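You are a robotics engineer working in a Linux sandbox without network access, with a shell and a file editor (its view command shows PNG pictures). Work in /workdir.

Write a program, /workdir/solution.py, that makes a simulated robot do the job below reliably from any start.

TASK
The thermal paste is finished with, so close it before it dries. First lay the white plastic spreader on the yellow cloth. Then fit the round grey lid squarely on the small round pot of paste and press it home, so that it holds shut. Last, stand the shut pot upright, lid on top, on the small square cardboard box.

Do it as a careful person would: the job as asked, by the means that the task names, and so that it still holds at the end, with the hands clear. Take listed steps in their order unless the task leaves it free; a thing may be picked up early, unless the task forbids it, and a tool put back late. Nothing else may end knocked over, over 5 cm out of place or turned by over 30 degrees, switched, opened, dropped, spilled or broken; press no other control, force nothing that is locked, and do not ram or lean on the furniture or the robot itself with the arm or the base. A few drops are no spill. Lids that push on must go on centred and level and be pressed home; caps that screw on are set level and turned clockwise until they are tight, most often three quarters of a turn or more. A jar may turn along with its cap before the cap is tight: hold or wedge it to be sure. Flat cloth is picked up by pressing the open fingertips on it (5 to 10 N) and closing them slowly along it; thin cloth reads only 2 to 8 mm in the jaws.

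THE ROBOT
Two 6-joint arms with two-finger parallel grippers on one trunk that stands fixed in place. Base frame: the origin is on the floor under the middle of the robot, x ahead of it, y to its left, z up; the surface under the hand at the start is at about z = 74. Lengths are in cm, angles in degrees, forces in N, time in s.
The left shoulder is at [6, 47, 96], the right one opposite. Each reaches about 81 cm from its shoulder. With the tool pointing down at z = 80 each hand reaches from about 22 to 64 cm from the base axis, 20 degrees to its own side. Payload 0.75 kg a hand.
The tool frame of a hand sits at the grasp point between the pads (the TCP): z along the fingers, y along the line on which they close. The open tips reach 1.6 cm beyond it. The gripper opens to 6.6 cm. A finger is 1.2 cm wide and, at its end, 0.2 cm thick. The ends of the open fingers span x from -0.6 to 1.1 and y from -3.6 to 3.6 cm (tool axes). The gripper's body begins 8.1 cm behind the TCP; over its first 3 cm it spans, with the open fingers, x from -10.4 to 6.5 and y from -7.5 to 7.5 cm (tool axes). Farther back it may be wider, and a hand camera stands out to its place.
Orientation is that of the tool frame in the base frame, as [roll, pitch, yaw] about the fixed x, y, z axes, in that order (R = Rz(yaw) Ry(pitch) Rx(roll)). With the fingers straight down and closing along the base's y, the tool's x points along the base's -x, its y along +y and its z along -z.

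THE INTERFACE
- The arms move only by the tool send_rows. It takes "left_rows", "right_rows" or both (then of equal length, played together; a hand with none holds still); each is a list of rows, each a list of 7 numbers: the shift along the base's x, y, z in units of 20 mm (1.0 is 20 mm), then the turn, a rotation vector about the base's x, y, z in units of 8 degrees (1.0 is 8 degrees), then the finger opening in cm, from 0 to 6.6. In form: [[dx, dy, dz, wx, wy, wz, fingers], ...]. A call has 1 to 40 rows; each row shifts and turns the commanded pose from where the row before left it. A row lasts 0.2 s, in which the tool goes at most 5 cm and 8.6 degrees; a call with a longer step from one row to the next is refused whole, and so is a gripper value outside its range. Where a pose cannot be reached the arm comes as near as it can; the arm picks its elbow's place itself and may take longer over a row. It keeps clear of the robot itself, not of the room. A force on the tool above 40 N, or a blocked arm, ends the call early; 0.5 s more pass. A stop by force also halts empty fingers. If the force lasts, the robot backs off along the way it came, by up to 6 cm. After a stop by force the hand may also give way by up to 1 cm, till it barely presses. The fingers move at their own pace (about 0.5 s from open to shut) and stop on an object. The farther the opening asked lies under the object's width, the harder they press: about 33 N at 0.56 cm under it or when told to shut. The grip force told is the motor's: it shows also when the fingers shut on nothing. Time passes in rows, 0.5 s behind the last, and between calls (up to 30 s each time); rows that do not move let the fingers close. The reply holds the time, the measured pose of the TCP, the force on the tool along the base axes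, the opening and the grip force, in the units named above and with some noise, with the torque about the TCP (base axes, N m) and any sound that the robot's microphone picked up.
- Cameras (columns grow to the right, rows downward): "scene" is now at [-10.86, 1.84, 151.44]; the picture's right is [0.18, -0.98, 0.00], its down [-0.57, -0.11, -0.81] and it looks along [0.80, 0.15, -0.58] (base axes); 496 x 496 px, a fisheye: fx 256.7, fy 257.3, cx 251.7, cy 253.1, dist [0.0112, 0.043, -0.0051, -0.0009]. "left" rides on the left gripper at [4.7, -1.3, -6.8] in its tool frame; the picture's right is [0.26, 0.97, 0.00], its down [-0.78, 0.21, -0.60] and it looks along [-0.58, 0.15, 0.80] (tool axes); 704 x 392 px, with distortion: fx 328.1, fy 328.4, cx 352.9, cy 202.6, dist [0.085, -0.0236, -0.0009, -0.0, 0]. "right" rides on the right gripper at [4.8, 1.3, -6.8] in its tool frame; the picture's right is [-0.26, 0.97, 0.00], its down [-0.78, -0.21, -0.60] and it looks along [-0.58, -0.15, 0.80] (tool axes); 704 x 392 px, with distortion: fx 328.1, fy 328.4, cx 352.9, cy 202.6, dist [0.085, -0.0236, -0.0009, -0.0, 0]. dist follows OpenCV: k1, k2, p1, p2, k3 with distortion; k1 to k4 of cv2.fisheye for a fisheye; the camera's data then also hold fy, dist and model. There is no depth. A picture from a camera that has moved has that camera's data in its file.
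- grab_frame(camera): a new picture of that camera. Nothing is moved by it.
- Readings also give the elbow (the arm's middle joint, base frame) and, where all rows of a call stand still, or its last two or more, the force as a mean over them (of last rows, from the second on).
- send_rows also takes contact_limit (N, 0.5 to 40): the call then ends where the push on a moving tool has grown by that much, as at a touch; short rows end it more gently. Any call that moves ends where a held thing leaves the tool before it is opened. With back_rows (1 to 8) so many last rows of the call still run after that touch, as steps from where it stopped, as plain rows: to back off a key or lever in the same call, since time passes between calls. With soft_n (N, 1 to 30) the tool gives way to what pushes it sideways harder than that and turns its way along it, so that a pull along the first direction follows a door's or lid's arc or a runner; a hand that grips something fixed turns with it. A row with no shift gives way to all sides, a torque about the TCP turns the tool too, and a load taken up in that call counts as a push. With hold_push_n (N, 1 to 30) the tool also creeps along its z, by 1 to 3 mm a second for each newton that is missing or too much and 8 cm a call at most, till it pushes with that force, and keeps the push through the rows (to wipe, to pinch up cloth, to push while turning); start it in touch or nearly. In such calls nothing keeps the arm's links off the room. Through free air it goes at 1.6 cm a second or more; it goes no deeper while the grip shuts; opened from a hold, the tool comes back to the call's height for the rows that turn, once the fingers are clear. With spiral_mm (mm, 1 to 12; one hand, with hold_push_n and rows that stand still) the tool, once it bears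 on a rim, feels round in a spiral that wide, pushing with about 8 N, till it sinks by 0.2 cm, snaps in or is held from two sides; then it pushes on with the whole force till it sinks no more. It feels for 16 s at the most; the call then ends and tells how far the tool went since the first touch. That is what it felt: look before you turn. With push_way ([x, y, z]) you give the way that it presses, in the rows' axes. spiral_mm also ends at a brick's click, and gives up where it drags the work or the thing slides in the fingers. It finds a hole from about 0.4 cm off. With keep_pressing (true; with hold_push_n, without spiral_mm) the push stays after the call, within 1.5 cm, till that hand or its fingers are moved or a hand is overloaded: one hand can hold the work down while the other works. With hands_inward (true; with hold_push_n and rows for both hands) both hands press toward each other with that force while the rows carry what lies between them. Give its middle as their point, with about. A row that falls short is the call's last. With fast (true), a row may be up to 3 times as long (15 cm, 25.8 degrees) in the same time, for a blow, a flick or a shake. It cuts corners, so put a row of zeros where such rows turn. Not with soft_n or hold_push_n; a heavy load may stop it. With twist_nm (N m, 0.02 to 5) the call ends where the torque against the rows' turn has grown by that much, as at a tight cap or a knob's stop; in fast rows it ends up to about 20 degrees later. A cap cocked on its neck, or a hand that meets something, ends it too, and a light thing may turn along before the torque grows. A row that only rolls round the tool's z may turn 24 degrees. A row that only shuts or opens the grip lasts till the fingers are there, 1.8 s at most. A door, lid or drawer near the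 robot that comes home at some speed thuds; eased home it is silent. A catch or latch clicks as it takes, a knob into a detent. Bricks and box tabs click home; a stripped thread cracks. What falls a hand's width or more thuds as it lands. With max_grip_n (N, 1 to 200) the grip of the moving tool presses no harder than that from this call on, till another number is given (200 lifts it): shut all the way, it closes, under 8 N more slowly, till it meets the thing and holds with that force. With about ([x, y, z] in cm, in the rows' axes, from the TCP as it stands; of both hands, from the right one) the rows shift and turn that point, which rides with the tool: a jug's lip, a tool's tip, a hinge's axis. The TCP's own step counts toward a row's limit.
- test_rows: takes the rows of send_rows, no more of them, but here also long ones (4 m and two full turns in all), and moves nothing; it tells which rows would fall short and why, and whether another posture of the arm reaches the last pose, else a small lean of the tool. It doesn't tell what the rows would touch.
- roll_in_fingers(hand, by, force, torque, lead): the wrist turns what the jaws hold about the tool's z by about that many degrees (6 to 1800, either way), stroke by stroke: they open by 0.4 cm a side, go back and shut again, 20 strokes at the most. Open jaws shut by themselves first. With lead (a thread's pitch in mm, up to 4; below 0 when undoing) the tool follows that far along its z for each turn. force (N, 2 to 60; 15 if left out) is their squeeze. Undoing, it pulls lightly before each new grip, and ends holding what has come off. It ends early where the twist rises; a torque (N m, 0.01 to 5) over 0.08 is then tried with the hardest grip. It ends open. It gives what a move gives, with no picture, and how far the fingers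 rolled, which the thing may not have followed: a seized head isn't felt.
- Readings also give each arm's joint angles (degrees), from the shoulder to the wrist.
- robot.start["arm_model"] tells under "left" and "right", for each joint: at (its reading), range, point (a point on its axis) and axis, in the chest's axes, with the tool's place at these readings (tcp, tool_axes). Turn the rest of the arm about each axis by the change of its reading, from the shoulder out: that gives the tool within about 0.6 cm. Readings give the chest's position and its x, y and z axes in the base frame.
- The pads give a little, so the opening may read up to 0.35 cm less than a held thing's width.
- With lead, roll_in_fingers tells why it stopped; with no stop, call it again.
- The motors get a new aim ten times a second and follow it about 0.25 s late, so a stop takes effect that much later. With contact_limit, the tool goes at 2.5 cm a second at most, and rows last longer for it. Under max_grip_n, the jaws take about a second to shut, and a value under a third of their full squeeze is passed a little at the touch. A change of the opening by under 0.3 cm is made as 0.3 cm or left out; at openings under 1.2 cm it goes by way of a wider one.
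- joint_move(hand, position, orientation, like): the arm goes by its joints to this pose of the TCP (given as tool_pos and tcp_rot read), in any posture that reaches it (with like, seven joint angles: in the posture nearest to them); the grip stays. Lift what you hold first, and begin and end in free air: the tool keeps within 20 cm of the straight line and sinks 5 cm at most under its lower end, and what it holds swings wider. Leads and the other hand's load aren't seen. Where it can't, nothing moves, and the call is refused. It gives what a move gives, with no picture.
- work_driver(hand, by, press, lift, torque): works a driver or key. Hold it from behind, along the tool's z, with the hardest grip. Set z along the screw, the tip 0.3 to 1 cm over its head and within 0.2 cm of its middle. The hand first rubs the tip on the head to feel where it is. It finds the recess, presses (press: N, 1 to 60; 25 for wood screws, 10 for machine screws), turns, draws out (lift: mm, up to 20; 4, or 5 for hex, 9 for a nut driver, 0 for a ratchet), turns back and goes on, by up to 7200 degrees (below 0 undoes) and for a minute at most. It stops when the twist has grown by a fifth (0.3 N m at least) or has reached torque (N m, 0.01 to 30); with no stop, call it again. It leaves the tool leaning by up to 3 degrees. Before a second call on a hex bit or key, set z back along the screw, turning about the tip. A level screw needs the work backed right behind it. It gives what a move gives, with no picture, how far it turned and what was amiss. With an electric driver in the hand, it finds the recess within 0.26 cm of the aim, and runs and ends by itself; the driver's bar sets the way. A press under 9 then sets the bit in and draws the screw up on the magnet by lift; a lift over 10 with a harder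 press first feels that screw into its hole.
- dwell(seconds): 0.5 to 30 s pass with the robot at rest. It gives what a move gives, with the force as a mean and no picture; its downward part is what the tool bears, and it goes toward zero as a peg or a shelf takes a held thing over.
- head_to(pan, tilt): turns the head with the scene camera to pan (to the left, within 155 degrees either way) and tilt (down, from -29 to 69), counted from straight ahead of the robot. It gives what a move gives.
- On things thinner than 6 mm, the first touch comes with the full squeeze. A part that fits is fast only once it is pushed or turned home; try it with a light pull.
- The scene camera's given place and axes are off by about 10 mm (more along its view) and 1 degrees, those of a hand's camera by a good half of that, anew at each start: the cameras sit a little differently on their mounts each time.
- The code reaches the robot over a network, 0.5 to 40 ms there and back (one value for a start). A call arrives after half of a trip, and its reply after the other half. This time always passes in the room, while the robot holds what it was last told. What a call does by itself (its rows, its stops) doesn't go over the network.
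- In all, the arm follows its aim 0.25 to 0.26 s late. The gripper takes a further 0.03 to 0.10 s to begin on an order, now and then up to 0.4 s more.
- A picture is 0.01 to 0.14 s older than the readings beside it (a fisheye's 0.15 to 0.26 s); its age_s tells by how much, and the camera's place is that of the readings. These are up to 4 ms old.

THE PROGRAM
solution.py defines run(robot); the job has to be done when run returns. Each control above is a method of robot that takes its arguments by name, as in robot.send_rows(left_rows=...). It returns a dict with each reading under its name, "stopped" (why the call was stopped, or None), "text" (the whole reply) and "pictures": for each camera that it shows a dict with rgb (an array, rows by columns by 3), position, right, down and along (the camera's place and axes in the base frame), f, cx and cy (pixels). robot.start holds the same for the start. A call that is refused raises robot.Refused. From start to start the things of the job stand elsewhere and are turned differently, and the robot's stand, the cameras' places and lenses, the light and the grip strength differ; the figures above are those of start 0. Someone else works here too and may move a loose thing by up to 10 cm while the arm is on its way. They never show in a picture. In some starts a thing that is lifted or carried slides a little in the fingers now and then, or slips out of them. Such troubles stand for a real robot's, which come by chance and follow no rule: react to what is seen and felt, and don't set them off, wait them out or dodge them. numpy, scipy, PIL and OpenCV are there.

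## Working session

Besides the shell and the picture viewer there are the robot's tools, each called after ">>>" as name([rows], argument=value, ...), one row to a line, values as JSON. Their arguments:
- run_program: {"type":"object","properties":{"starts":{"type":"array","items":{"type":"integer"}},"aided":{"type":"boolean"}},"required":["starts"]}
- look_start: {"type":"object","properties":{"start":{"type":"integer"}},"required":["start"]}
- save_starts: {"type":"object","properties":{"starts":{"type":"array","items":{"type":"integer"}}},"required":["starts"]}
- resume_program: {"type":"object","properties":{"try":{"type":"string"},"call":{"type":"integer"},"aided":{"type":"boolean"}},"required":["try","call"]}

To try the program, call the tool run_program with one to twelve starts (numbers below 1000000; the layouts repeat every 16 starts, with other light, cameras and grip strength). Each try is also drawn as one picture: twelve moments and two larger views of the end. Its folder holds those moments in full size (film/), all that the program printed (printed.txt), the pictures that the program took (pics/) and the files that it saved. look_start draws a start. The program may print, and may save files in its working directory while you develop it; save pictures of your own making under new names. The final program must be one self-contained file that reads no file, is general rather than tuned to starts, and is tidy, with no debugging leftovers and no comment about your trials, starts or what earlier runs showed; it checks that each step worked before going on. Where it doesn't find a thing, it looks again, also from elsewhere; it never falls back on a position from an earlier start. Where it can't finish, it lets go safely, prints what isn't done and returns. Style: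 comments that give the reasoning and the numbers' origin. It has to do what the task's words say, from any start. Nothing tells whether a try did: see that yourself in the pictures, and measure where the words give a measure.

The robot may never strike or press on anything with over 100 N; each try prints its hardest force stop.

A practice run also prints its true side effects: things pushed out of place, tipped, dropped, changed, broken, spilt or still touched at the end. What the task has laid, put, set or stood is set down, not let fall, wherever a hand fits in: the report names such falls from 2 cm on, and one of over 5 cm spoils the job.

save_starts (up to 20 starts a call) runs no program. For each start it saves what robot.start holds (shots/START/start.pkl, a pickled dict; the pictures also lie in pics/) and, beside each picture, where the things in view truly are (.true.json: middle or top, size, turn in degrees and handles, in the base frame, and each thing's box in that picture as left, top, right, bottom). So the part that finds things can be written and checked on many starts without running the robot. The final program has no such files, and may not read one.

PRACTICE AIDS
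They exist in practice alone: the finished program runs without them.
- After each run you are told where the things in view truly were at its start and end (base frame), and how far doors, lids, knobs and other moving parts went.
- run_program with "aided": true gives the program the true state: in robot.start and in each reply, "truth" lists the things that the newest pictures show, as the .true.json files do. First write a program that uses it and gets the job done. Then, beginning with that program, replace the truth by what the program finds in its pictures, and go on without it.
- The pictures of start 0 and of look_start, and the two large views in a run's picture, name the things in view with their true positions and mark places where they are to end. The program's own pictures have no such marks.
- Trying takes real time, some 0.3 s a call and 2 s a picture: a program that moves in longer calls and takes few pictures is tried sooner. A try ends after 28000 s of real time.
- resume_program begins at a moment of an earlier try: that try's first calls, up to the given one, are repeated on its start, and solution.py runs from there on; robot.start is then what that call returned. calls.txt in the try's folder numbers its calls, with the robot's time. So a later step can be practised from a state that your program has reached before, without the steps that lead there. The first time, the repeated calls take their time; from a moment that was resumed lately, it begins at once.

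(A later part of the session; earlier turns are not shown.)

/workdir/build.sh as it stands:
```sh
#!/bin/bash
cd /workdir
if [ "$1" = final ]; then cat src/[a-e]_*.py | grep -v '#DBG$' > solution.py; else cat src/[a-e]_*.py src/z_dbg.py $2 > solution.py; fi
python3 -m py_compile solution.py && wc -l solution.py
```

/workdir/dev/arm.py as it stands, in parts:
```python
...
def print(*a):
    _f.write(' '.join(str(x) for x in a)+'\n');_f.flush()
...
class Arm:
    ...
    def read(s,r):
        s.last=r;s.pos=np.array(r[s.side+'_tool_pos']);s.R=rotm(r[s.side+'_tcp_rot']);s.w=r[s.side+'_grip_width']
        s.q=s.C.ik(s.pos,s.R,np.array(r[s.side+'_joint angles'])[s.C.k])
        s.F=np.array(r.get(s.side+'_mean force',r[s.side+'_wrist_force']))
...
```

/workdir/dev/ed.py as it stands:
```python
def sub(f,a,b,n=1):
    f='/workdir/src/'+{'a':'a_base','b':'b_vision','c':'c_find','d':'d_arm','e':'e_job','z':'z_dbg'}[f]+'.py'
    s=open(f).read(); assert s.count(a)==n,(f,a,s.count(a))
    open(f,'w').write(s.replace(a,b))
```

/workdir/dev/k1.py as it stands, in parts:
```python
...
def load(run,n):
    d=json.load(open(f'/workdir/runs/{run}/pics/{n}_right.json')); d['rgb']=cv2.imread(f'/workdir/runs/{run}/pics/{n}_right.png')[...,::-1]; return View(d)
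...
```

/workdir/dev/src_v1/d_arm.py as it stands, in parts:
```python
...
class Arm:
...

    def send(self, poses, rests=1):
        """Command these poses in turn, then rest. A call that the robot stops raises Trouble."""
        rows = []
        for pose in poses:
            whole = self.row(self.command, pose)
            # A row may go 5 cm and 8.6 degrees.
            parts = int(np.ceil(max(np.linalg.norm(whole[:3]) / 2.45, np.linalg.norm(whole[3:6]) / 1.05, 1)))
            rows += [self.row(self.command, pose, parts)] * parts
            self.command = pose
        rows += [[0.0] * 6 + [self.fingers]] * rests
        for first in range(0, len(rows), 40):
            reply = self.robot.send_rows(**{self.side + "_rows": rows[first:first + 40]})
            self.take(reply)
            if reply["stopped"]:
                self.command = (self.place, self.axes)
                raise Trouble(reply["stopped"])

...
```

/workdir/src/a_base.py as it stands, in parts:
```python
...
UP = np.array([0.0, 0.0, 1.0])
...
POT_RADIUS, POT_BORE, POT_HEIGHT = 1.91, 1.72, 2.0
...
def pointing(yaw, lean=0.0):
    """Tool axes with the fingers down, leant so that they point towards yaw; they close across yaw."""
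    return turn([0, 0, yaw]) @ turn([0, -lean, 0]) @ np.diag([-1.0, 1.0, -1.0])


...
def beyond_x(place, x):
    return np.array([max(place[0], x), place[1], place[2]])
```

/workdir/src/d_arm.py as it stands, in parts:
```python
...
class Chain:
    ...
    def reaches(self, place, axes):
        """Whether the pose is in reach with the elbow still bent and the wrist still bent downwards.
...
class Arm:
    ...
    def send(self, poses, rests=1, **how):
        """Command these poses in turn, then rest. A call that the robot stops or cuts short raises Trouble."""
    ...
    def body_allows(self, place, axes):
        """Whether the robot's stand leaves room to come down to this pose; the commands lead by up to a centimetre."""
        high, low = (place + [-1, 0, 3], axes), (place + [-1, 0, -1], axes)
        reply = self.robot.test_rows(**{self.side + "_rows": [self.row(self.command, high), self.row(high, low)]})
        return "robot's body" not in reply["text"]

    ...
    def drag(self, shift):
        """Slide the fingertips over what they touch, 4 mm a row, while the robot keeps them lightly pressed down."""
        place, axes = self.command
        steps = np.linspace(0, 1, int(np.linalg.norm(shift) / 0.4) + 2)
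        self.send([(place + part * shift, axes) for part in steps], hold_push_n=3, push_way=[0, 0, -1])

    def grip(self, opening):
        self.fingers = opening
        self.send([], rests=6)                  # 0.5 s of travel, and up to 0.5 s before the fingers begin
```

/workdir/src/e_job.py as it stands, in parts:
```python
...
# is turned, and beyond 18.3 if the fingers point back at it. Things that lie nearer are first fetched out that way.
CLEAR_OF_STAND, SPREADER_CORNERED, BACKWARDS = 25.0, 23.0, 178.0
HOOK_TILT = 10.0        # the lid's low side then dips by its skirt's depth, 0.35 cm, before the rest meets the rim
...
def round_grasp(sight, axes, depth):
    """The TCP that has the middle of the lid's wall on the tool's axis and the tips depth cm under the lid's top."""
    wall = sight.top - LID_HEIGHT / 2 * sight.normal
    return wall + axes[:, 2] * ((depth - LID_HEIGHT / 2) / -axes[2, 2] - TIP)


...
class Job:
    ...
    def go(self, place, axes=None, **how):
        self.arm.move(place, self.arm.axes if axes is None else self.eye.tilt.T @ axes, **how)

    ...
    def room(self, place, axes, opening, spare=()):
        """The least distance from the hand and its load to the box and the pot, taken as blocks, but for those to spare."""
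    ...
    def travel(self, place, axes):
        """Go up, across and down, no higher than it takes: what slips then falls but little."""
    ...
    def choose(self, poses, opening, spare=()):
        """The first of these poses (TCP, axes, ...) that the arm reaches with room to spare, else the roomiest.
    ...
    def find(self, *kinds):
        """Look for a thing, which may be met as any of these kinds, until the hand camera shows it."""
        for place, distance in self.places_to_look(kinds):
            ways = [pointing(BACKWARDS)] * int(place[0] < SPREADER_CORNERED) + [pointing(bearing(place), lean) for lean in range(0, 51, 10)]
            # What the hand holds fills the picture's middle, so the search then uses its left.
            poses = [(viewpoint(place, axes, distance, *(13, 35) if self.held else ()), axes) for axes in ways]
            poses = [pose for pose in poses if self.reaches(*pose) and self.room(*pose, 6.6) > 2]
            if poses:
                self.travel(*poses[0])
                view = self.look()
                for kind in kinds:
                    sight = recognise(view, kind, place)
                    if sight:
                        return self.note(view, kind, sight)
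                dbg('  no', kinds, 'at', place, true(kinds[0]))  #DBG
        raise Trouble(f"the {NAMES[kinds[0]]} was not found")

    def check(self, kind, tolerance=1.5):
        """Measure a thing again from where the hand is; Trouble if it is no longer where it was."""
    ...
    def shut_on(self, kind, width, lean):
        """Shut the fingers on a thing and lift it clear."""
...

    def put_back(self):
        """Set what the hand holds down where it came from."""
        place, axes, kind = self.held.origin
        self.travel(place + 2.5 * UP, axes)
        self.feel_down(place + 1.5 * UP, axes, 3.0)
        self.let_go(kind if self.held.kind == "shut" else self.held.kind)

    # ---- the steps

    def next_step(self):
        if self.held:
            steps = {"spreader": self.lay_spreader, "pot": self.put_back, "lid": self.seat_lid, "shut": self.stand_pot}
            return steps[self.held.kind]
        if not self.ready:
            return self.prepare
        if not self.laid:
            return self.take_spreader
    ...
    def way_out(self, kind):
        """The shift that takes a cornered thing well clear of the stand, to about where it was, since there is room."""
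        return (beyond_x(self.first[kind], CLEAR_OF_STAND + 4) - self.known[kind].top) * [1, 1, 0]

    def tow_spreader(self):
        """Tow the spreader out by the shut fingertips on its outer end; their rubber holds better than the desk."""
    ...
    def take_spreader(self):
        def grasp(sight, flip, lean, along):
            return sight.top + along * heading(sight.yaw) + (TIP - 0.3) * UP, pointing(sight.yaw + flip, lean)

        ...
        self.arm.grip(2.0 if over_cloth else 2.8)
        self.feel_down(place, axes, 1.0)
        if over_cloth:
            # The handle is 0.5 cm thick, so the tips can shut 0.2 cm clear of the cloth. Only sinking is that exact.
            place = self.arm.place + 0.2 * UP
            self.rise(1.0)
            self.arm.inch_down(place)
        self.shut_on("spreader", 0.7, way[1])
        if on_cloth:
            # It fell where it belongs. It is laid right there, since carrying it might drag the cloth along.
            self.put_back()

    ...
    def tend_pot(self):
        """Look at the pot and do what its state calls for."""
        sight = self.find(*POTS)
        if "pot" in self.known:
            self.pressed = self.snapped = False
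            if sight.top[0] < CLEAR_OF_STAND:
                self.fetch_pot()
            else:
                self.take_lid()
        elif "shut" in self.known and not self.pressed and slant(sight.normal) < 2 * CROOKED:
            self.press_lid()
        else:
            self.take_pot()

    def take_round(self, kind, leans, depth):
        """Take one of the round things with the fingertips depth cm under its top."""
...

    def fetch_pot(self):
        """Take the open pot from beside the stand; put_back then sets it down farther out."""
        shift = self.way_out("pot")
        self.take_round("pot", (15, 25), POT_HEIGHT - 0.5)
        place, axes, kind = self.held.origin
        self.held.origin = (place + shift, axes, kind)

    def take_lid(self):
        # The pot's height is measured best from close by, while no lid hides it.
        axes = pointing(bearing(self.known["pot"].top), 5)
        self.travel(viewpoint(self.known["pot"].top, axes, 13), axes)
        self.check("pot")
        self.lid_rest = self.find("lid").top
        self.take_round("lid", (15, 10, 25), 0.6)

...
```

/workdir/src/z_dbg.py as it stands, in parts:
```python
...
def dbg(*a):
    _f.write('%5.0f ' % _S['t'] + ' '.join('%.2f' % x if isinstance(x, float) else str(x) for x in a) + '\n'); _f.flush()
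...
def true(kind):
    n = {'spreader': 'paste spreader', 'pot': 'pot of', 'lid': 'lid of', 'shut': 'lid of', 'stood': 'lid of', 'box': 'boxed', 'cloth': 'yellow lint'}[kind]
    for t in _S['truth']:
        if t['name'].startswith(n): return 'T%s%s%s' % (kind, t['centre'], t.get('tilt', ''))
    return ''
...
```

```bash
cd /workdir && sed -n 272,352p src/e_job.py
```

```text
            return self.prepare
        if not self.laid:
            return self.take_spreader
        return None if self.stood else self.tend_pot

    def prepare(self):
        """Clear the view, find the box, the only tall thing in the way, and calibrate the hand camera."""
        if self.scene is None:
            Arm(self.robot, "left").move(np.array([28.0, 38.0, 105.0]), pointing(0))
            self.survey()
        # The dark fingertips stand out against the cloth, which shows where the camera truly sits.
        cloth = self.find("cloth")
        poses = [pointing(bearing(cloth.top), lean) for lean in (15, 25, 35, 5)]
        self.travel(*self.choose([(viewpoint(cloth.top, axes, 15, 31), axes) for axes in poses], 6.6))
        shots = []
        for opening in (4.4, 2.0):
            self.arm.grip(opening)
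            shots.append((self.eye.grab()[0], self.arm.opening))
        self.arm.grip(6.6)
        if not self.eye.calibrate(shots):
            raise Trouble("the fingertips did not show against the cloth")
        self.find("box")
        self.ready = True

    def cloth_landing(self, lean, short):
        """The pose that lays the spreader so many cm short of the cloth's middle."""
        middle = self.known["cloth"].top
        return at_height(middle - short * heading(bearing(middle)), TABLE + 0.2 + TIP), pointing(bearing(middle), lean)

    def lies_on_cloth(self, spreader):
        dbg('around', cloth_beside(self.view, spreader, np.arange(-3.5, 3.6)), true('cloth'))  #DBG
        return cloth_beside(self.view, spreader, np.arange(-3.5, 3.6)) > 0.8

    def way_out(self, kind):
        """The shift that takes a cornered thing well clear of the stand, to about where it was, since there is room."""
        return (beyond_x(self.first[kind], CLEAR_OF_STAND + 4) - self.known[kind].top) * [1, 1, 0]

    def tow_spreader(self):
        """Tow the spreader out by the shut fingertips on its outer end; their rubber holds better than the desk."""
        def touch(axes):
            sight = self.known["spreader"]
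            end = sight.top + np.copysign(3.2, heading(sight.yaw)[0]) * heading(sight.yaw)
            # The tips' lowest edge touches, as near to the stand as the robot has not refused to go.
            return beyond_x(end - axes @ [0.5, 0, TIP], 18.8 + 0.3 * self.troubles)

        ways = [pointing(BACKWARDS, lean) for lean in (35, 25)]
        place, axes = self.choose([(touch(axes) + [2, 0, 2], axes) for axes in ways], 0.0)
        self.travel(place, axes)
        with suppress(Trouble):                 # from so near, the fingers may hide too much of it
            self.check("spreader", 3.0)
        self.arm.grip(0)
        self.feel_down(touch(axes), axes, 1.0)
        dbg('towing', self.arm.place, touch(axes), true('spreader'))  #DBG
        shift = self.way_out("spreader")
        self.arm.drag(shift)
        dbg('towed', self.arm.place, self.arm.force, true('spreader'))  #DBG
        self.known["spreader"].top += shift
        self.rise(2.0)
        self.arm.fingers = 6.6

    def take_spreader(self):
        def grasp(sight, flip, lean, along):
            return sight.top + along * heading(sight.yaw) + (TIP - 0.3) * UP, pointing(sight.yaw + flip, lean)

        spreader = self.find("spreader")
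        on_cloth = self.lies_on_cloth(spreader)
        if on_cloth and not self.fell:
            self.laid = True
            return
        if spreader.top[0] < SPREADER_CORNERED:
            self.tow_spreader()
            return
        # It is laid with the lean that it was taken with, so that lean has to reach over the cloth.
        landings = {lean: self.cloth_landing(lean, 1) for lean in (10, 15, 0, 20, 30)}
        leans = [lean for lean, (place, axes) in landings.items() if self.reaches(place + 3 * UP, axes)]
        # It balances 0.6 cm from its middle, towards the handle's end. Fingers that shut on the cloth would pinch it up.
        stations = sorted((-0.6, 0.8, -2.0, -3.3), key=lambda along: cloth_beside(self.view, spreader, along))
        ahead = 0 if np.cos(np.radians(spreader.yaw - bearing(spreader.top))) > 0 else 180
        ways = [(flip, lean, along) for along in stations for flip in (ahead, ahead + 180) for lean in leans]
        place, axes, way = self.choose([(*grasp(spreader, *way), way) for way in ways], 2.8)
        over_cloth = cloth_beside(self.view, spreader, way[2]) > 0
```

```bash
cd /workdir && cat src/d_arm.py; cat src/a_base.py
```

```text
# ---------------------------------------------------------------------------------------------- moving

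JOINTS = [0, 1, 3, 4, 5, 6]                     # of the seven in the readings; the third is fixed
WAIST, LIFT, WRIST = 0, 1, 4                    # among the six: turn about the upright, shoulder, wrist pitch
# Measured on these arms: how far a joint's command leads before its friction lets go (degrees), and its
# stiffness (N m per degree). The leads differ with posture and are corrected after each move.
FRICTION_LEAD = np.array([0.12, 1.1, 0.45, 0.2, 0.3, 0.2])
STIFFNESS = np.array([1.0, 4.6, 4.0, 0.2, 0.65, 0.2])


class Chain:
    """An arm's kinematics, from the model that the robot gives."""

    def __init__(self, start, side):
        model, chest = start["arm_model"][side], np.array(start["chest position"])
        self.rest, self.limits = np.array(model["at"])[JOINTS], np.array(model["range"])[JOINTS]
        self.points, self.axes = np.array(model["point"])[JOINTS] + chest, unit(np.array(model["axis"])[JOINTS])
        self.tcp = np.array(model["tcp"]) + chest
        self.tool = Rotation.from_matrix(np.array(model["tool_axes"]).T).as_matrix()

    def forward(self, joints):
        """The TCP, the tool's axes, and the Jacobian (cm and radians per radian)."""
        rotation, shift, axes, points = np.eye(3), np.zeros(3), [], []
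        for axis, point, own in zip(self.axes, self.points, turn(self.axes * (joints - self.rest)[:, None])):
            axes.append(rotation @ axis)
            points.append(rotation @ point + shift)
            shift, rotation = shift + rotation @ (point - own @ point), rotation @ own
        tcp = rotation @ self.tcp + shift
        return tcp, rotation @ self.tool, np.vstack([np.cross(axes, tcp - points).T, np.transpose(axes)])

    def pose(self, joints):
        return self.forward(joints)[:2]

    def inverse(self, place, axes, joints):
        """The joints for a pose, near the given ones. The damping keeps a straight wrist or arm from flailing."""
        joints = np.array(joints, float)
        weight = np.array([1, 1, 1, 20, 20, 20])            # a radian counts as the 20 cm from wrist to TCP
        for _ in range(40):
            tcp, tool, jacobian = self.forward(joints)
            jacobian = jacobian * weight[:, None]
            miss = np.r_[place - tcp, np.radians(turn_vector(axes @ tool.T))] * weight
            step = np.degrees(np.linalg.solve(jacobian.T @ jacobian + 0.5 * np.eye(6), jacobian.T @ miss))
            joints += step * 20 / max(20, abs(step).max())
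            if abs(step).max() < 2e-3:
                break
        return joints

    def reaches(self, place, axes):
        """Whether the pose is in reach with the elbow still bent and the wrist still bent downwards.

        The robot does not take the wrist through its singular straight, so all poses keep to one side of it.
        """
        joints = self.inverse(place, axes, [bearing(place), 20, 100, 0, 45, -spin_of(place, axes)])
        inside = (joints > self.limits[:, 0] + 10).all() and (joints < self.limits[:, 1] - 10).all()
        bent = joints[2] > 22 and joints[WRIST] * np.cos(np.radians(joints[WRIST - 1])) > 7
        return inside and bent and np.linalg.norm(self.pose(joints)[0] - place) < 0.1


class Arm:
    """One arm. The rows are worked out in joint space, so that each joint's friction can be allowed for."""

    def __init__(self, robot, side):
        self.robot, self.side, self.chain = robot, side, Chain(robot.start, side)
        self.heard = []
        self.take(robot.start)
        self.command, self.fingers = (self.place, self.axes), 6.6
        self.lead = {1: FRICTION_LEAD.copy(), -1: -FRICTION_LEAD}

    def take(self, reply):
        side = self.side
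        self.place, self.opening = np.array(reply[side + "_tool_pos"]), reply[side + "_grip_width"]
        self.axes = Rotation.from_euler("xyz", reply[side + "_tcp_rot"], degrees=True).as_matrix()
        self.force = np.array(reply.get(side + "_mean force", reply[side + "_wrist_force"]))
        # The pose is read more finely than the joint angles are.
        self.joints = self.chain.inverse(self.place, self.axes, np.array(reply[side + "_joint angles"])[JOINTS])
        self.heard += [line for line in reply["text"].splitlines() if line.startswith("heard")]
        see(self, reply)  #DBG

    def present_lead(self):
        return self.chain.inverse(*self.command, self.joints) - self.joints

    def slack(self):
        """The lead at which no joint is about to move."""
        return (self.lead[1] + self.lead[-1]) / 2

    def row(self, start, end, parts=1):
        shift, rotation = end[0] - start[0], turn_vector(end[1] @ start[1].T)
        return [float(v) for v in (*(shift / 2 / parts), *(rotation / 8 / parts), self.fingers)]

    def send(self, poses, rests=1, **how):
        """Command these poses in turn, then rest. A call that the robot stops or cuts short raises Trouble."""
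        rows = []
        for pose in poses:
            whole = self.row(self.command, pose)
            # A row may go 5 cm and 8.6 degrees.
            parts = int(np.ceil(max(np.linalg.norm(whole[:3]) / 2.45, np.linalg.norm(whole[3:6]) / 1.05, 1)))
            rows += [self.row(self.command, pose, parts)] * parts
            self.command = pose
        rows += [[0.0] * 6 + [self.fingers]] * rests
        for first in range(0, len(rows), 40):
            reply = self.robot.send_rows(**{self.side + "_rows": rows[first:first + 40]}, **how)
            self.take(reply)
            if reply["stopped"] or "out of reach" in reply["text"]:
                dbg('SHORT', [l for l in reply['text'].splitlines() if 'out of reach' in l], self.place, self.command[0])  #DBG
                self.command = (self.place, self.axes)
                raise Trouble("the arm was stopped" if reply["stopped"] else "the arm fell short")

    def body_allows(self, place, axes):
        """Whether the robot's stand leaves room to come down to this pose; the commands lead by up to a centimetre."""
        high, low = (place + [-1, 0, 3], axes), (place + [-1, 0, -1], axes)
        reply = self.robot.test_rows(**{self.side + "_rows": [self.row(self.command, high), self.row(high, low)]})
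        return "robot's body" not in reply["text"]

    def move(self, place, axes, stride=3.0, rests=2, feeling=False):
        """Go in a straight line, stride cm a row; each joint's command leads by what its friction takes."""
        shift, rotation = place - self.place, turn_vector(axes @ self.axes.T)
        count = int(np.ceil(max(np.linalg.norm(shift) / stride, np.linalg.norm(rotation) / 7, 1)))
        joints = turned_at = self.joints
        lead, way, poses = self.present_lead(), np.zeros(6), []
        for part in np.arange(1, count + 1) / count:
            joints = self.chain.inverse(self.place + part * shift, turn(part * rotation) @ self.axes, joints)
            moving = abs(joints - turned_at) > [0.03, 0.03, 0.03, 0.1, 0.08, 0.3]       # above the readings' noise
            way, turned_at = np.where(moving, np.sign(joints - turned_at), way), np.where(moving, joints, turned_at)
            lead = np.where(way > 0, self.lead[1], np.where(way < 0, self.lead[-1], lead))
            poses.append(self.chain.pose(joints + lead))
        self.send(poses, rests)
        # A hand that has stayed above its aim may be resting on something, and then tells nothing of the friction.
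        if not (feeling and self.place[2] > place[2] + 0.05):
            for joint, left in enumerate(self.present_lead()):
                if way[joint]:
                    # Part of a change is the arm's sag, which counts both ways. No friction changes by over a degree.
                    change = np.clip(left - self.lead[way[joint]][joint], -1, 1)
                    self.lead[way[joint]][joint] += change
                    self.lead[-way[joint]][joint] += 0.3 * change

    def inch(self, place, slop=(0.03, 0.08, 0.06)):
        """A step of millimetres by waist, shoulder and wrist alone, with the other joints slack.

        The shoulder only ever lowers the hand, since turning it back shakes the wrist loose. slop is the miss
        (sideways, in height, in reach) for which the joint that would mend it is left alone.
        """
        used = [WAIST, LIFT, WRIST]
        jacobian = np.radians(self.chain.forward(self.joints)[2][:3, used])
        miss = place - self.place
        wanted = np.linalg.solve(jacobian, miss)
        if wanted[1] * -jacobian[2, 1] < slop[1]:
            wanted[[0, 2]], wanted[1] = np.linalg.solve(jacobian[:2, [0, 2]], miss[:2]), 0
        wanted[[0, 2]] *= (abs(wanted) * np.linalg.norm(jacobian, axis=0) > slop)[[0, 2]]
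        step = np.zeros(6)
        step[used] = wanted
        half = (self.lead[1] - self.lead[-1]) / 2
        resting = np.clip(self.present_lead(), self.slack() - 0.4 * half, self.slack() + 0.4 * half)
        resting[LIFT] = min(self.present_lead()[LIFT], self.slack()[LIFT] + 0.7 * half[LIFT])
        goal = self.joints + step
        self.send([self.chain.pose(goal + np.where(step > 0, self.lead[1], np.where(step < 0, self.lead[-1], resting)))])
        for joint in used:
            if step[joint]:
                way = np.sign(step[joint])
                self.lead[way][joint] += np.clip(0.7 * (goal - self.joints)[joint], -0.3, 0.3)
                self.lead[-way][joint] = way * min(way * self.lead[-way][joint], way * self.lead[way][joint] - 0.05)
        dbg('   inch', miss, '->', place - self.place)  #DBG

    def inch_down(self, place, in_line=lambda miss: True):
        """Sink to place by 3 mm at a time, until the height is met to 0.7 mm and the miss passes as in line."""
        for _ in range(8):
            self.inch(np.maximum(place, [-np.inf, -np.inf, self.place[2] - 0.3]))
            if self.place[2] < place[2] + 0.07 and in_line(place - self.place):
                break

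    def feel_down(self, place, axes, beyond):
        """Sink towards place and up to beyond cm past it. True, and at rest, once something bears the hand.

        The force reading is mostly friction, but the height is read to 0.1 mm. After a first move, which takes up
        the friction, the command only sinks: any correction would turn a joint back, and that makes the hand jump.
        The arm gives with 7 to 30 N for each cm. Where it is soft, friction alone may hold it for a few steps, but
        the force then reads under 7 N; so the lower the reading, the more steps have to pass without progress.
        """
        self.move(at_height(place, min(self.place[2] - 0.3, place[2] + 0.7)), axes, stride=0.5, rests=1, feeling=True)
        heights = [np.inf] * 3 + [self.place[2]]
        while self.place[2] > place[2] - beyond:
            self.send([(self.command[0] - 0.19 * UP, self.command[1])])
            heights.append(self.place[2])
            dbg('   feel', self.place - place, 'z', self.place[2], self.force[2])  #DBG
            if any(heights[-1 - steps] - heights[-1] < 0.05 * min(steps, 3) and self.force[2] > force
                   for steps, force in ((1, 17), (2, 7), (4, -np.inf))):
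                self.relax()
                return True
        return False

    def relax(self):
        self.send([self.chain.pose(self.joints + self.slack())])

    def press(self, most, done):
        """Press straight down in steps of 3 N until done() or the reading reaches most.

        A command that simply lay lower would also push sideways, because the joints differ in stiffness; so each
        joint is wound up by just the torque that the force needs.
        """
        joints = self.joints + self.slack()
        for step in range(20):
            if done() or self.force[2] > most:
                break
            jacobian = self.chain.forward(self.joints)[2][:3] / 100
            joints = joints + jacobian.T @ (-(9 if step == 0 else 3) * UP) / STIFFNESS
            self.send([self.chain.pose(joints)], rests=2)
            dbg('   press', self.place, self.force, self.heard)  #DBG
        self.relax()

    def drag(self, shift):
        """Slide the fingertips over what they touch, 4 mm a row, while the robot keeps them lightly pressed down."""
        place, axes = self.command
        steps = np.linspace(0, 1, int(np.linalg.norm(shift) / 0.4) + 2)
        self.send([(place + part * shift, axes) for part in steps], hold_push_n=3, push_way=[0, 0, -1])

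    def grip(self, opening):
        self.fingers = opening
        self.send([], rests=6)                  # 0.5 s of travel, and up to 0.5 s before the fingers begin


"""Put the spreader on the cloth, shut the pot of paste and stand it on the box.

Lengths are in cm, angles in degrees, forces in N; places are in the base frame unless said otherwise.

The right arm does all the work. Its soft joints stick and jump by a millimetre or two and its readings
are some millimetres off, so every thing is measured against the fingertips in the hand camera's picture
just before it is touched, heights are found by touch, and the lid is centred by its own skirt.
"""
import copy
from contextlib import suppress
from dataclasses import dataclass

import cv2
import numpy as np
from scipy.optimize import least_squares
from scipy.spatial.transform import Rotation

UP = np.array([0.0, 0.0, 1.0])
TABLE = 74.0                                    # height of the desk, from the task
SHOULDER = np.array([6.0, -47.0, 96.0])         # the right one, from the task
TIP = 1.6                                       # the fingertips reach this far beyond the TCP
WORK_AREA = np.array([[12.0, -55.0], [84.0, 28.0]])     # the part of the desk about the right arm's reach

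# Measured sizes of the things. The radii are the mean ones of their faceted outlines.
LID_RADIUS, LID_HEIGHT = 2.09, 0.7
POT_RADIUS, POT_BORE, POT_HEIGHT = 1.91, 1.72, 2.0
SHUT_HEIGHT = 2.15                              # pot and lid, when the lid is home
BOX_SIDE, BOX_HEIGHT = 12.0, 9.0
CLOTH_SIDE = 15.5
# The round things, and how high their tops stand over the desk. "shut" is the pot with the lid on it.
ROUND = {"lid": LID_HEIGHT, "pot": POT_HEIGHT, "shut": SHUT_HEIGHT, "stood": BOX_HEIGHT + SHUT_HEIGHT}
SPREADER_SHAPE = np.array([[-4.1, -0.4], [1.9, -0.4], [1.9, -0.8], [4.1, -0.8],
                           [4.1, 0.8], [1.9, 0.8], [1.9, 0.4], [-4.1, 0.4]])


class Trouble(Exception):
    """A step did not go as planned; it is worth trying again from a fresh look."""


def turn(vector):
    return Rotation.from_rotvec(vector, degrees=True).as_matrix()


def turn_vector(rotation):
    return Rotation.from_matrix(rotation).as_rotvec(degrees=True)


def turn_onto(a, b):
    """The shortest rotation that takes direction a to direction b."""
    return Rotation.align_vectors([b], [a])[0].as_matrix()


def unit(v):
    return v / np.linalg.norm(v, axis=-1, keepdims=True)


def slant(normal):
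    return np.degrees(np.arccos(np.clip(normal[2], -1, 1)))


def heading(yaw):
    return turn([0, 0, yaw])[:, 0]


def bearing(place):
    """The yaw of the upright plane in which the right arm works when its hand is at this place."""
    return np.degrees(np.arctan2(place[1] - SHOULDER[1], place[0] - SHOULDER[0]))


def yaw_of(axes):
    """The yaw across which a tool with these axes closes."""
    return np.degrees(np.arctan2(-axes[0, 1], axes[1, 1]))


def spin_of(place, axes):
    """How far the wrist's last joint is rolled from the middle of its range in this pose."""
    return (yaw_of(axes) - bearing(place) + 180) % 360 - 180


def pointing(yaw, lean=0.0):
    """Tool axes with the fingers down, leant so that they point towards yaw; they close across yaw."""
    return turn([0, 0, yaw]) @ turn([0, -lean, 0]) @ np.diag([-1.0, 1.0, -1.0])


def at_height(place, z):
    return np.array([place[0], place[1], z])


def beyond_x(place, x):
    return np.array([max(place[0], x), place[1], place[2]])
```

```bash
cd /workdir && cat dev/g2.py; cat src/z_dbg.py; cat dev/inject.py | head -70; cat dev/sum.sh
```

```text
_ts = Job.take_spreader
def take_spreader(self):
    global SPREADER_CORNERED
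    if not getattr(self, 'towed', 0):
        self.towed = 1
        self.find("spreader"); self.first["spreader"] = self.known["spreader"].top + [7, 0, 0]
        self.tow_spreader(); dbg('lead', self.arm.present_lead(), self.arm.slack()); return
    _ts(self)
    dbg('lead', self.arm.present_lead(), self.arm.slack())
Job.take_spreader = take_spreader
def tend_pot(self): self.stood = True
Job.tend_pot = tend_pot


import pickle, traceback
np.set_printoptions(precision=2, suppress=True, linewidth=200)
_f = open('dbg.txt', 'w'); _S = {'t': 0, 'truth': [], 'views': [], 'n': 0}
def dbg(*a):
    _f.write('%5.0f ' % _S['t'] + ' '.join('%.2f' % x if isinstance(x, float) else str(x) for x in a) + '\n'); _f.flush()
def see(arm, reply):
    _S['t'] = reply['clock']; _S['truth'] = reply.get('truth', [])
    for t in _S['truth']:
        if 'centre' not in t or t['name'].startswith('case screw'): continue
        o = _S.setdefault('last', {}).get(t['name']); _S['last'][t['name']] = t['centre']
        if o is not None and np.linalg.norm(np.subtract(o, t['centre'])) > 1.0 and (arm.opening > 4.5 or np.linalg.norm(np.subtract(t['centre'], arm.place)) > 4):
            dbg('MOVED', t['name'], o, t['centre'], t.get('tilt'), 'tcp', arm.place)
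    if arm.side == 'right' and getattr(arm, 'fingers', 1) == 0:
        for t in _S['truth']:
            if t['name'].startswith(('paste spreader', 'lid of')) and (np.linalg.norm(np.subtract(t['centre'], arm.place)) < 3.5 or t['name'] in _S.get('rel', {})):
                rel = arm.axes.T @ np.subtract(t['centre'], arm.place); o = _S.setdefault('rel', {}).setdefault(t['name'], rel)
                if np.linalg.norm((rel - o)[[2]]) > 0.3 or np.linalg.norm(rel - o) > 0.9:
                    dbg('SLID', t['name'], o, rel, t['centre'], t.get('tilt'), 'w', arm.opening); _S['rel'][t['name']] = rel
    elif arm.side == 'right': _S['rel'] = {}
    if reply.get('stopped'): dbg('STOP', reply['stopped'])
    for l in reply['text'].splitlines():
        if l.startswith('heard'): dbg('HEARD', l)
def true(kind):
    n = {'spreader': 'paste spreader', 'pot': 'pot of', 'lid': 'lid of', 'shut': 'lid of', 'stood': 'lid of', 'box': 'boxed', 'cloth': 'yellow lint'}[kind]
    for t in _S['truth']:
        if t['name'].startswith(n): return 'T%s%s%s' % (kind, t['centre'], t.get('tilt', ''))
    return ''
def keep(view, eye):
    view.t = _S['t']; _S['views'].append(view); dbg('  pic', len(_S['views']) - 1)
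def _pack(view):
    d = {k: v for k, v in vars(view).items() if k not in ('tone', 'rgb', 'held')}; d['rgb'] = view.rgb.astype(np.uint8); return d
_run = run
def run(robot):
    try: _run(robot)
    except Exception:
        dbg(traceback.format_exc()); raise
    finally:
        if KEEP: pickle.dump([_pack(v) for v in _S['views']], open('views.pkl', 'wb'))
KEEP = True

import os
def _scenario():
    for f in sorted(os.listdir('/workdir/dev/scen')):
        try:
            os.remove('/workdir/dev/scen/' + f); return f.split('-')[1]
        except OSError: pass
SC = {'name': None, 'done': False}
_travel, _take_pot, _look = Job.travel, Job.take_pot, Job.look
def drop(self):
    SC['done'] = True; dbg('INJECT', SC['name'], self.arm.place)
    self.arm.grip(self.arm.opening + 1.5); self.arm.grip(0); dbg('INJECTED', true('spreader'), true('lid'), true('pot'))
    raise Trouble('injected slip')
def travel(self, place, axes):
    n, h = SC['name'], self.held and self.held.kind
    if h and not SC['done']:
        here = self.arm.place.copy()
        def part(t, up=1.5):
            _travel(self, here + t * (place - here) * [1, 1, 0] + up * UP, turn(t * turn_vector(axes @ self.axes().T)) @ self.axes()); drop(self)
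        if h == 'spreader':
            d = np.linalg.norm((place - here)[:2])
            if n == 'sp_cloth': part(0.85)
            if n == 'sp_edge': part(1 - 8 / d)
            if n == 'sp_desk': part(0.2)
        if h == 'lid':
            d = np.linalg.norm((place - here)[:2])
            if n == 'lid_desk': part(0.3, 2)
            if n == 'lid_pot': part(1, 2.5)
            if n == 'lid_off': part(1 - 2.3 / d, 2.5)
            if n == 'lid_off2': part(1 - 1.2 / d, 2.5)
            if n == 'lid_aside':
                SC['done'] = True; _travel(self, place, axes); self.lay_lid_aside(); raise Trouble('injected crooked')
        if h == 'shut':
            if n == 'pot_low': drop(self)
            if n == 'pot_high': part(0.2, 8)
            if n == 'pot_box': _travel(self, place, axes); drop(self)
            if n == 'regrip':
                SC['done'] = True; self.put_back(); raise Trouble('injected regrip')
    _travel(self, place, axes)
Job.travel = travel
_run0 = _run
def _run(robot):
    SC['name'] = _scenario(); SC['done'] = False; dbg('SCENARIO', SC['name']); print('scenario', SC['name']); _run0(robot)
#!/bin/bash
# usage: sum.sh prefix : one-line digest of each run's log
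for d in /workdir/runs/$1_*; do echo "## $(basename $d)"; grep -h "TROUBLE\|SLID\|MOVED\|STOP\|SHORT\|Traceback\|Error\|  no \|final\|HEARD heard: [^s]" $d/dbg.txt | cut -c1-${W:-150} | head -${N:-14}; done
```

```bash
cd /workdir && cat > /tmp/edit1.py <<'EOF'
import sys, re; sys.path.insert(0, 'dev')
from ed import sub
s = open('src/e_job.py').read()
a = s.index('    def way_out(self, kind):'); b = s.index('    def take_spreader(self):')
s = s[:a] + s[b:]
open('src/e_job.py', 'w').write(s)
sub('e', '''        if spreader.top[0] < SPREADER_CORNERED:
            self.tow_spreader()
            return
''', '')
sub('e', '''        place, axes, way = self.choose([(*grasp(spreader, *way), way) for way in ways], 2.8)
''', '''        if spreader.top[0] < CLEAR_OF_STAND:
            # The fingers may have to come askew. As they shut, they turn the light spreader square to them.
            back = (BACKWARDS - spreader.yaw + 90) % 180 - 90
            square = BACKWARDS - spreader.yaw - back
            ways += [(square + np.clip(back, -skew, skew), 35, along) for skew in (0, 20, 40) for along in stations]
        place, axes, way = self.choose([(*grasp(spreader, *way), way) for way in ways], 2.8)
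''')
sub('e', '''        if on_cloth:
            # It fell where''', '''        if way[1] not in leans:
            self.fetch_out(spreader)
        elif on_cloth:
            # It fell where''')
sub('e', '''    # ---- the steps
''', '''    def fetch_out(self, sight):
        """Set a thing taken from beside the stand down well clear of it, about where it first lay, since there is room."""
        place, axes, kind = self.held.origin
        self.held.origin = (place + (beyond_x(self.first[kind], CLEAR_OF_STAND + 4) - sight.top) * [1, 1, 0], axes, kind)
        self.put_back()

    # ---- the steps
''')
s = open('src/e_job.py').read()
a = s.index('    def fetch_pot(self):'); b = s.index('    def take_lid(self):')
s = s[:a] + s[b:]
open('src/e_job.py', 'w').write(s)
sub('e', '''                self.fetch_pot()
''', '''                self.take_round("pot", (15, 25), POT_HEIGHT - 0.5)
                self.fetch_out(sight)
''')
sub('e', 'CLEAR_OF_STAND, SPREADER_CORNERED, BACKWARDS = 25.0, 23.0, 178.0', 'CLEAR_OF_STAND, BACKWARDS = 25.0, 178.0')
sub('e', 'int(place[0] < SPREADER_CORNERED)', 'int(place[0] < CLEAR_OF_STAND - 2)')
s = open('src/d_arm.py').read()
a = s.index('    def drag(self, shift):'); b = s.index('    def grip(self, opening):')
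s = s[:a] + s[b:]
s = s.replace('def send(self, poses, rests=1, **how):', 'def send(self, poses, rests=1):').replace('rows[first:first + 40]}, **how)', 'rows[first:first + 40]})')
open('src/d_arm.py', 'w').write(s)
EOF
python3 /tmp/edit1.py && cat > dev/g3.py <<'EOF'


import os
def _scenario():
    for f in sorted(os.listdir('/workdir/dev/scen')):
        try:
            os.remove('/workdir/dev/scen/' + f); return f.split('-')[1]
        except OSError: pass
SC = {}
_lay, _tend, _stood = Job.lay_spreader, Job.tend_pot, Job.stand_pot
def lay_spreader(self):
    n = SC['name'].split('_')
    if n[0] == 'sp' and not SC.get('done'):
        # carry it to the corner: x, y, direction
        SC['done'] = 1
        x, y, yaw = map(float, n[1:4])
        p, a, k = self.held.origin
        lean = self.held.lean
        axes = pointing(yaw, lean)
        for xx in np.arange(x, 30, 0.5):
            place = np.array([xx, y, p[2]])
            if self.reaches(place, axes) and self.arm.body_allows(place, axes): break
        self.held.origin = (place, axes, k); self.put_back(); dbg('CORNERED', place, true('spreader'))
        self.go(self.arm.place + [5, 0, 3]); return
    _lay(self)
    if n[0] == 'sp' and self.laid: self.stood = True
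Job.lay_spreader = lay_spreader
def tend_pot(self):
    n = SC['name'].split('_')
    if n[0] == 'pot' and not SC.get('done'):
        SC['done'] = 1
        x, y = map(float, n[1:3])
        self.find('pot'); s = self.known['pot']
        axes = pointing(178, 20)
        place = round_grasp(s, axes, 1.5)
        self.travel(place + 4 * UP, axes); place = round_grasp(self.check('pot'), axes, 1.5); self.go(place + 2 * UP, axes); place = round_grasp(self.check('pot'), axes, 1.5)
        self.go(place, axes, stride=0.6); self.shut_on('pot', 3.7, 20)
        self.held.origin = (np.array([x, y, place[2]]), axes, 'pot'); self.put_back(); dbg('CORNERED', true('pot'))
        self.go(self.arm.place + [5, 0, 3]); return
    _tend(self)
Job.tend_pot = tend_pot
_run0 = _run
def _run(robot):
    SC.clear(); SC['name'] = _scenario(); dbg('SCENARIO', SC['name']); print('scenario', SC['name']); _run0(robot)
EOF
python3 - <<'EOF'
import json,glob
for s in range(16):
    t=json.load(open(glob.glob(f'/workdir/shots/{s}/pics/*scene.true.json')[0]))
    t=t if isinstance(t,list) else t.get('things',t)
    print(s, [(x['name'][:9], x.get('centre', x.get('top'))) for x in t if x['name'].startswith(('paste spr','pot of','lid of','yellow'))])
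EOF
```

```text
0 [('paste spr', [24.3, -14.5, 74.2]), ('yellow li', [30.5, -1.3, 74.1]), ('pot of th', [33.4, -22.6, 74.9]), ('lid of th', [36.0, -34.0, 74.3]), ('yellow-ta', [48.8, 2.5, 75.3])]
1 [('paste spr', [35.1, -2.5, 74.2]), ('yellow li', [35.5, 8.7, 74.1]), ('pot of th', [38.5, -13.6, 74.9]), ('lid of th', [41.0, -24.0, 74.3]), ('yellow-ta', [53.8, 12.5, 75.3])]
2 [('paste spr', [31.2, -16.4, 74.2]), ('yellow li', [35.5, -1.3, 74.1]), ('pot of th', [38.6, -21.4, 74.9]), ('lid of th', [41.0, -34.0, 74.3]), ('yellow-ta', [53.8, 2.5, 75.3])]
3 [('paste spr', [34.7, -21.6, 74.2]), ('yellow li', [40.5, -1.3, 74.1]), ('pot of th', [44.9, -25.5, 74.9]), ('lid of th', [46.0, -34.0, 74.3]), ('yellow-ta', [58.8, 2.5, 75.3])]
4 [('paste spr', [28.0, -18.4, 74.2]), ('yellow li', [30.5, 3.7, 74.1]), ('pot of th', [35.9, -20.5, 74.9]), ('lid of th', [36.0, -29.0, 74.3]), ('yellow-ta', [48.8, 7.5, 75.3])]
5 [('paste spr', [40.0, -12.8, 74.2]), ('yellow li', [35.5, 3.7, 74.1]), ('pot of th', [33.3, -20.6, 74.9]), ('lid of th', [41.0, -29.0, 74.3]), ('yellow-ta', [53.8, 7.5, 75.3])]
6 [('paste spr', [38.3, -10.6, 74.2]), ('yellow li', [35.5, 3.7, 74.1]), ('pot of th', [32.9, -16.3, 74.9]), ('lid of th', [41.0, -29.0, 74.3]), ('yellow-ta', [53.8, 7.5, 75.3])]
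7 [('paste spr', [31.7, -11.0, 74.2]), ('yellow li', [30.5, 3.7, 74.1]), ('pot of th', [33.2, -21.4, 74.9]), ('lid of th', [36.0, -29.0, 74.3]), ('yellow-ta', [48.8, 7.5, 75.3])]
8 [('paste spr', [37.8, -10.0, 74.2]), ('yellow li', [35.5, 3.7, 74.1]), ('pot of th', [38.3, -17.5, 74.9]), ('lid of th', [41.0, -29.0, 74.3]), ('yellow-ta', [53.8, 7.5, 75.3])]
9 [('paste spr', [45.8, -14.2, 74.2]), ('yellow li', [40.5, 3.7, 74.1]), ('pot of th', [37.6, -26.3, 74.9]), ('lid of th', [46.0, -29.0, 74.3]), ('yellow-ta', [58.8, 7.5, 75.3])]
10 [('paste spr', [36.2, -8.5, 74.2]), ('yellow li', [40.5, 3.7, 74.1]), ('pot of th', [34.9, -21.2, 74.9]), ('lid of th', [46.0, -29.0, 74.3]), ('yellow-ta', [58.8, 7.5, 75.3])]
11 [('paste spr', [33.6, -6.6, 74.2]), ('yellow li', [35.5, 8.7, 74.1]), ('pot of th', [32.3, -17.7, 74.9]), ('lid of th', [41.0, -24.0, 74.3]), ('yellow-ta', [53.8, 12.5, 75.3])]
12 [('paste spr', [35.3, -8.9, 74.2]), ('yellow li', [35.5, 3.7, 74.1]), ('pot of th', [33.4, -27.5, 74.9]), ('lid of th', [41.0, -29.0, 74.3]), ('yellow-ta', [53.8, 7.5, 75.3])]
13 [('paste spr', [38.2, -21.4, 74.2]), ('yellow li', [40.5, 3.7, 74.1]), ('pot of th', [47.9, -16.5, 74.9]), ('lid of th', [46.0, -29.0, 74.3]), ('yellow-ta', [58.8, 7.5, 75.3])]
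14 [('paste spr', [26.8, -11.5, 74.2]), ('yellow li', [30.5, 3.7, 74.1]), ('pot of th', [25.9, -20.6, 74.9]), ('lid of th', [36.0, -29.0, 74.3]), ('yellow-ta', [48.8, 7.5, 75.3])]
15 [('paste spr', [29.7, -20.0, 74.2]), ('yellow li', [30.5, 3.7, 74.1]), ('pot of th', [27.2, -12.6, 74.9]), ('yellow-ta', [48.8, 7.5, 75.3]), ('lid of th', [36.0, -29.0, 74.3])]
```

```bash
cd /workdir && ./build.sh dev dev/g3.py && rm -f dev/scen/*; touch dev/scen/01-sp_19_-12_178 dev/scen/02-sp_19_-12_140 dev/scen/03-sp_19_-12_-140 dev/scen/04-sp_19_-12_110 dev/scen/05-pot_21_-20 dev/scen/06-pot_23_-22; ls dev/scen
```

```text
1519 solution.py
01-sp_19_-12_178
02-sp_19_-12_140
03-sp_19_-12_-140
04-sp_19_-12_110
05-pot_21_-20
06-pot_23_-22
```

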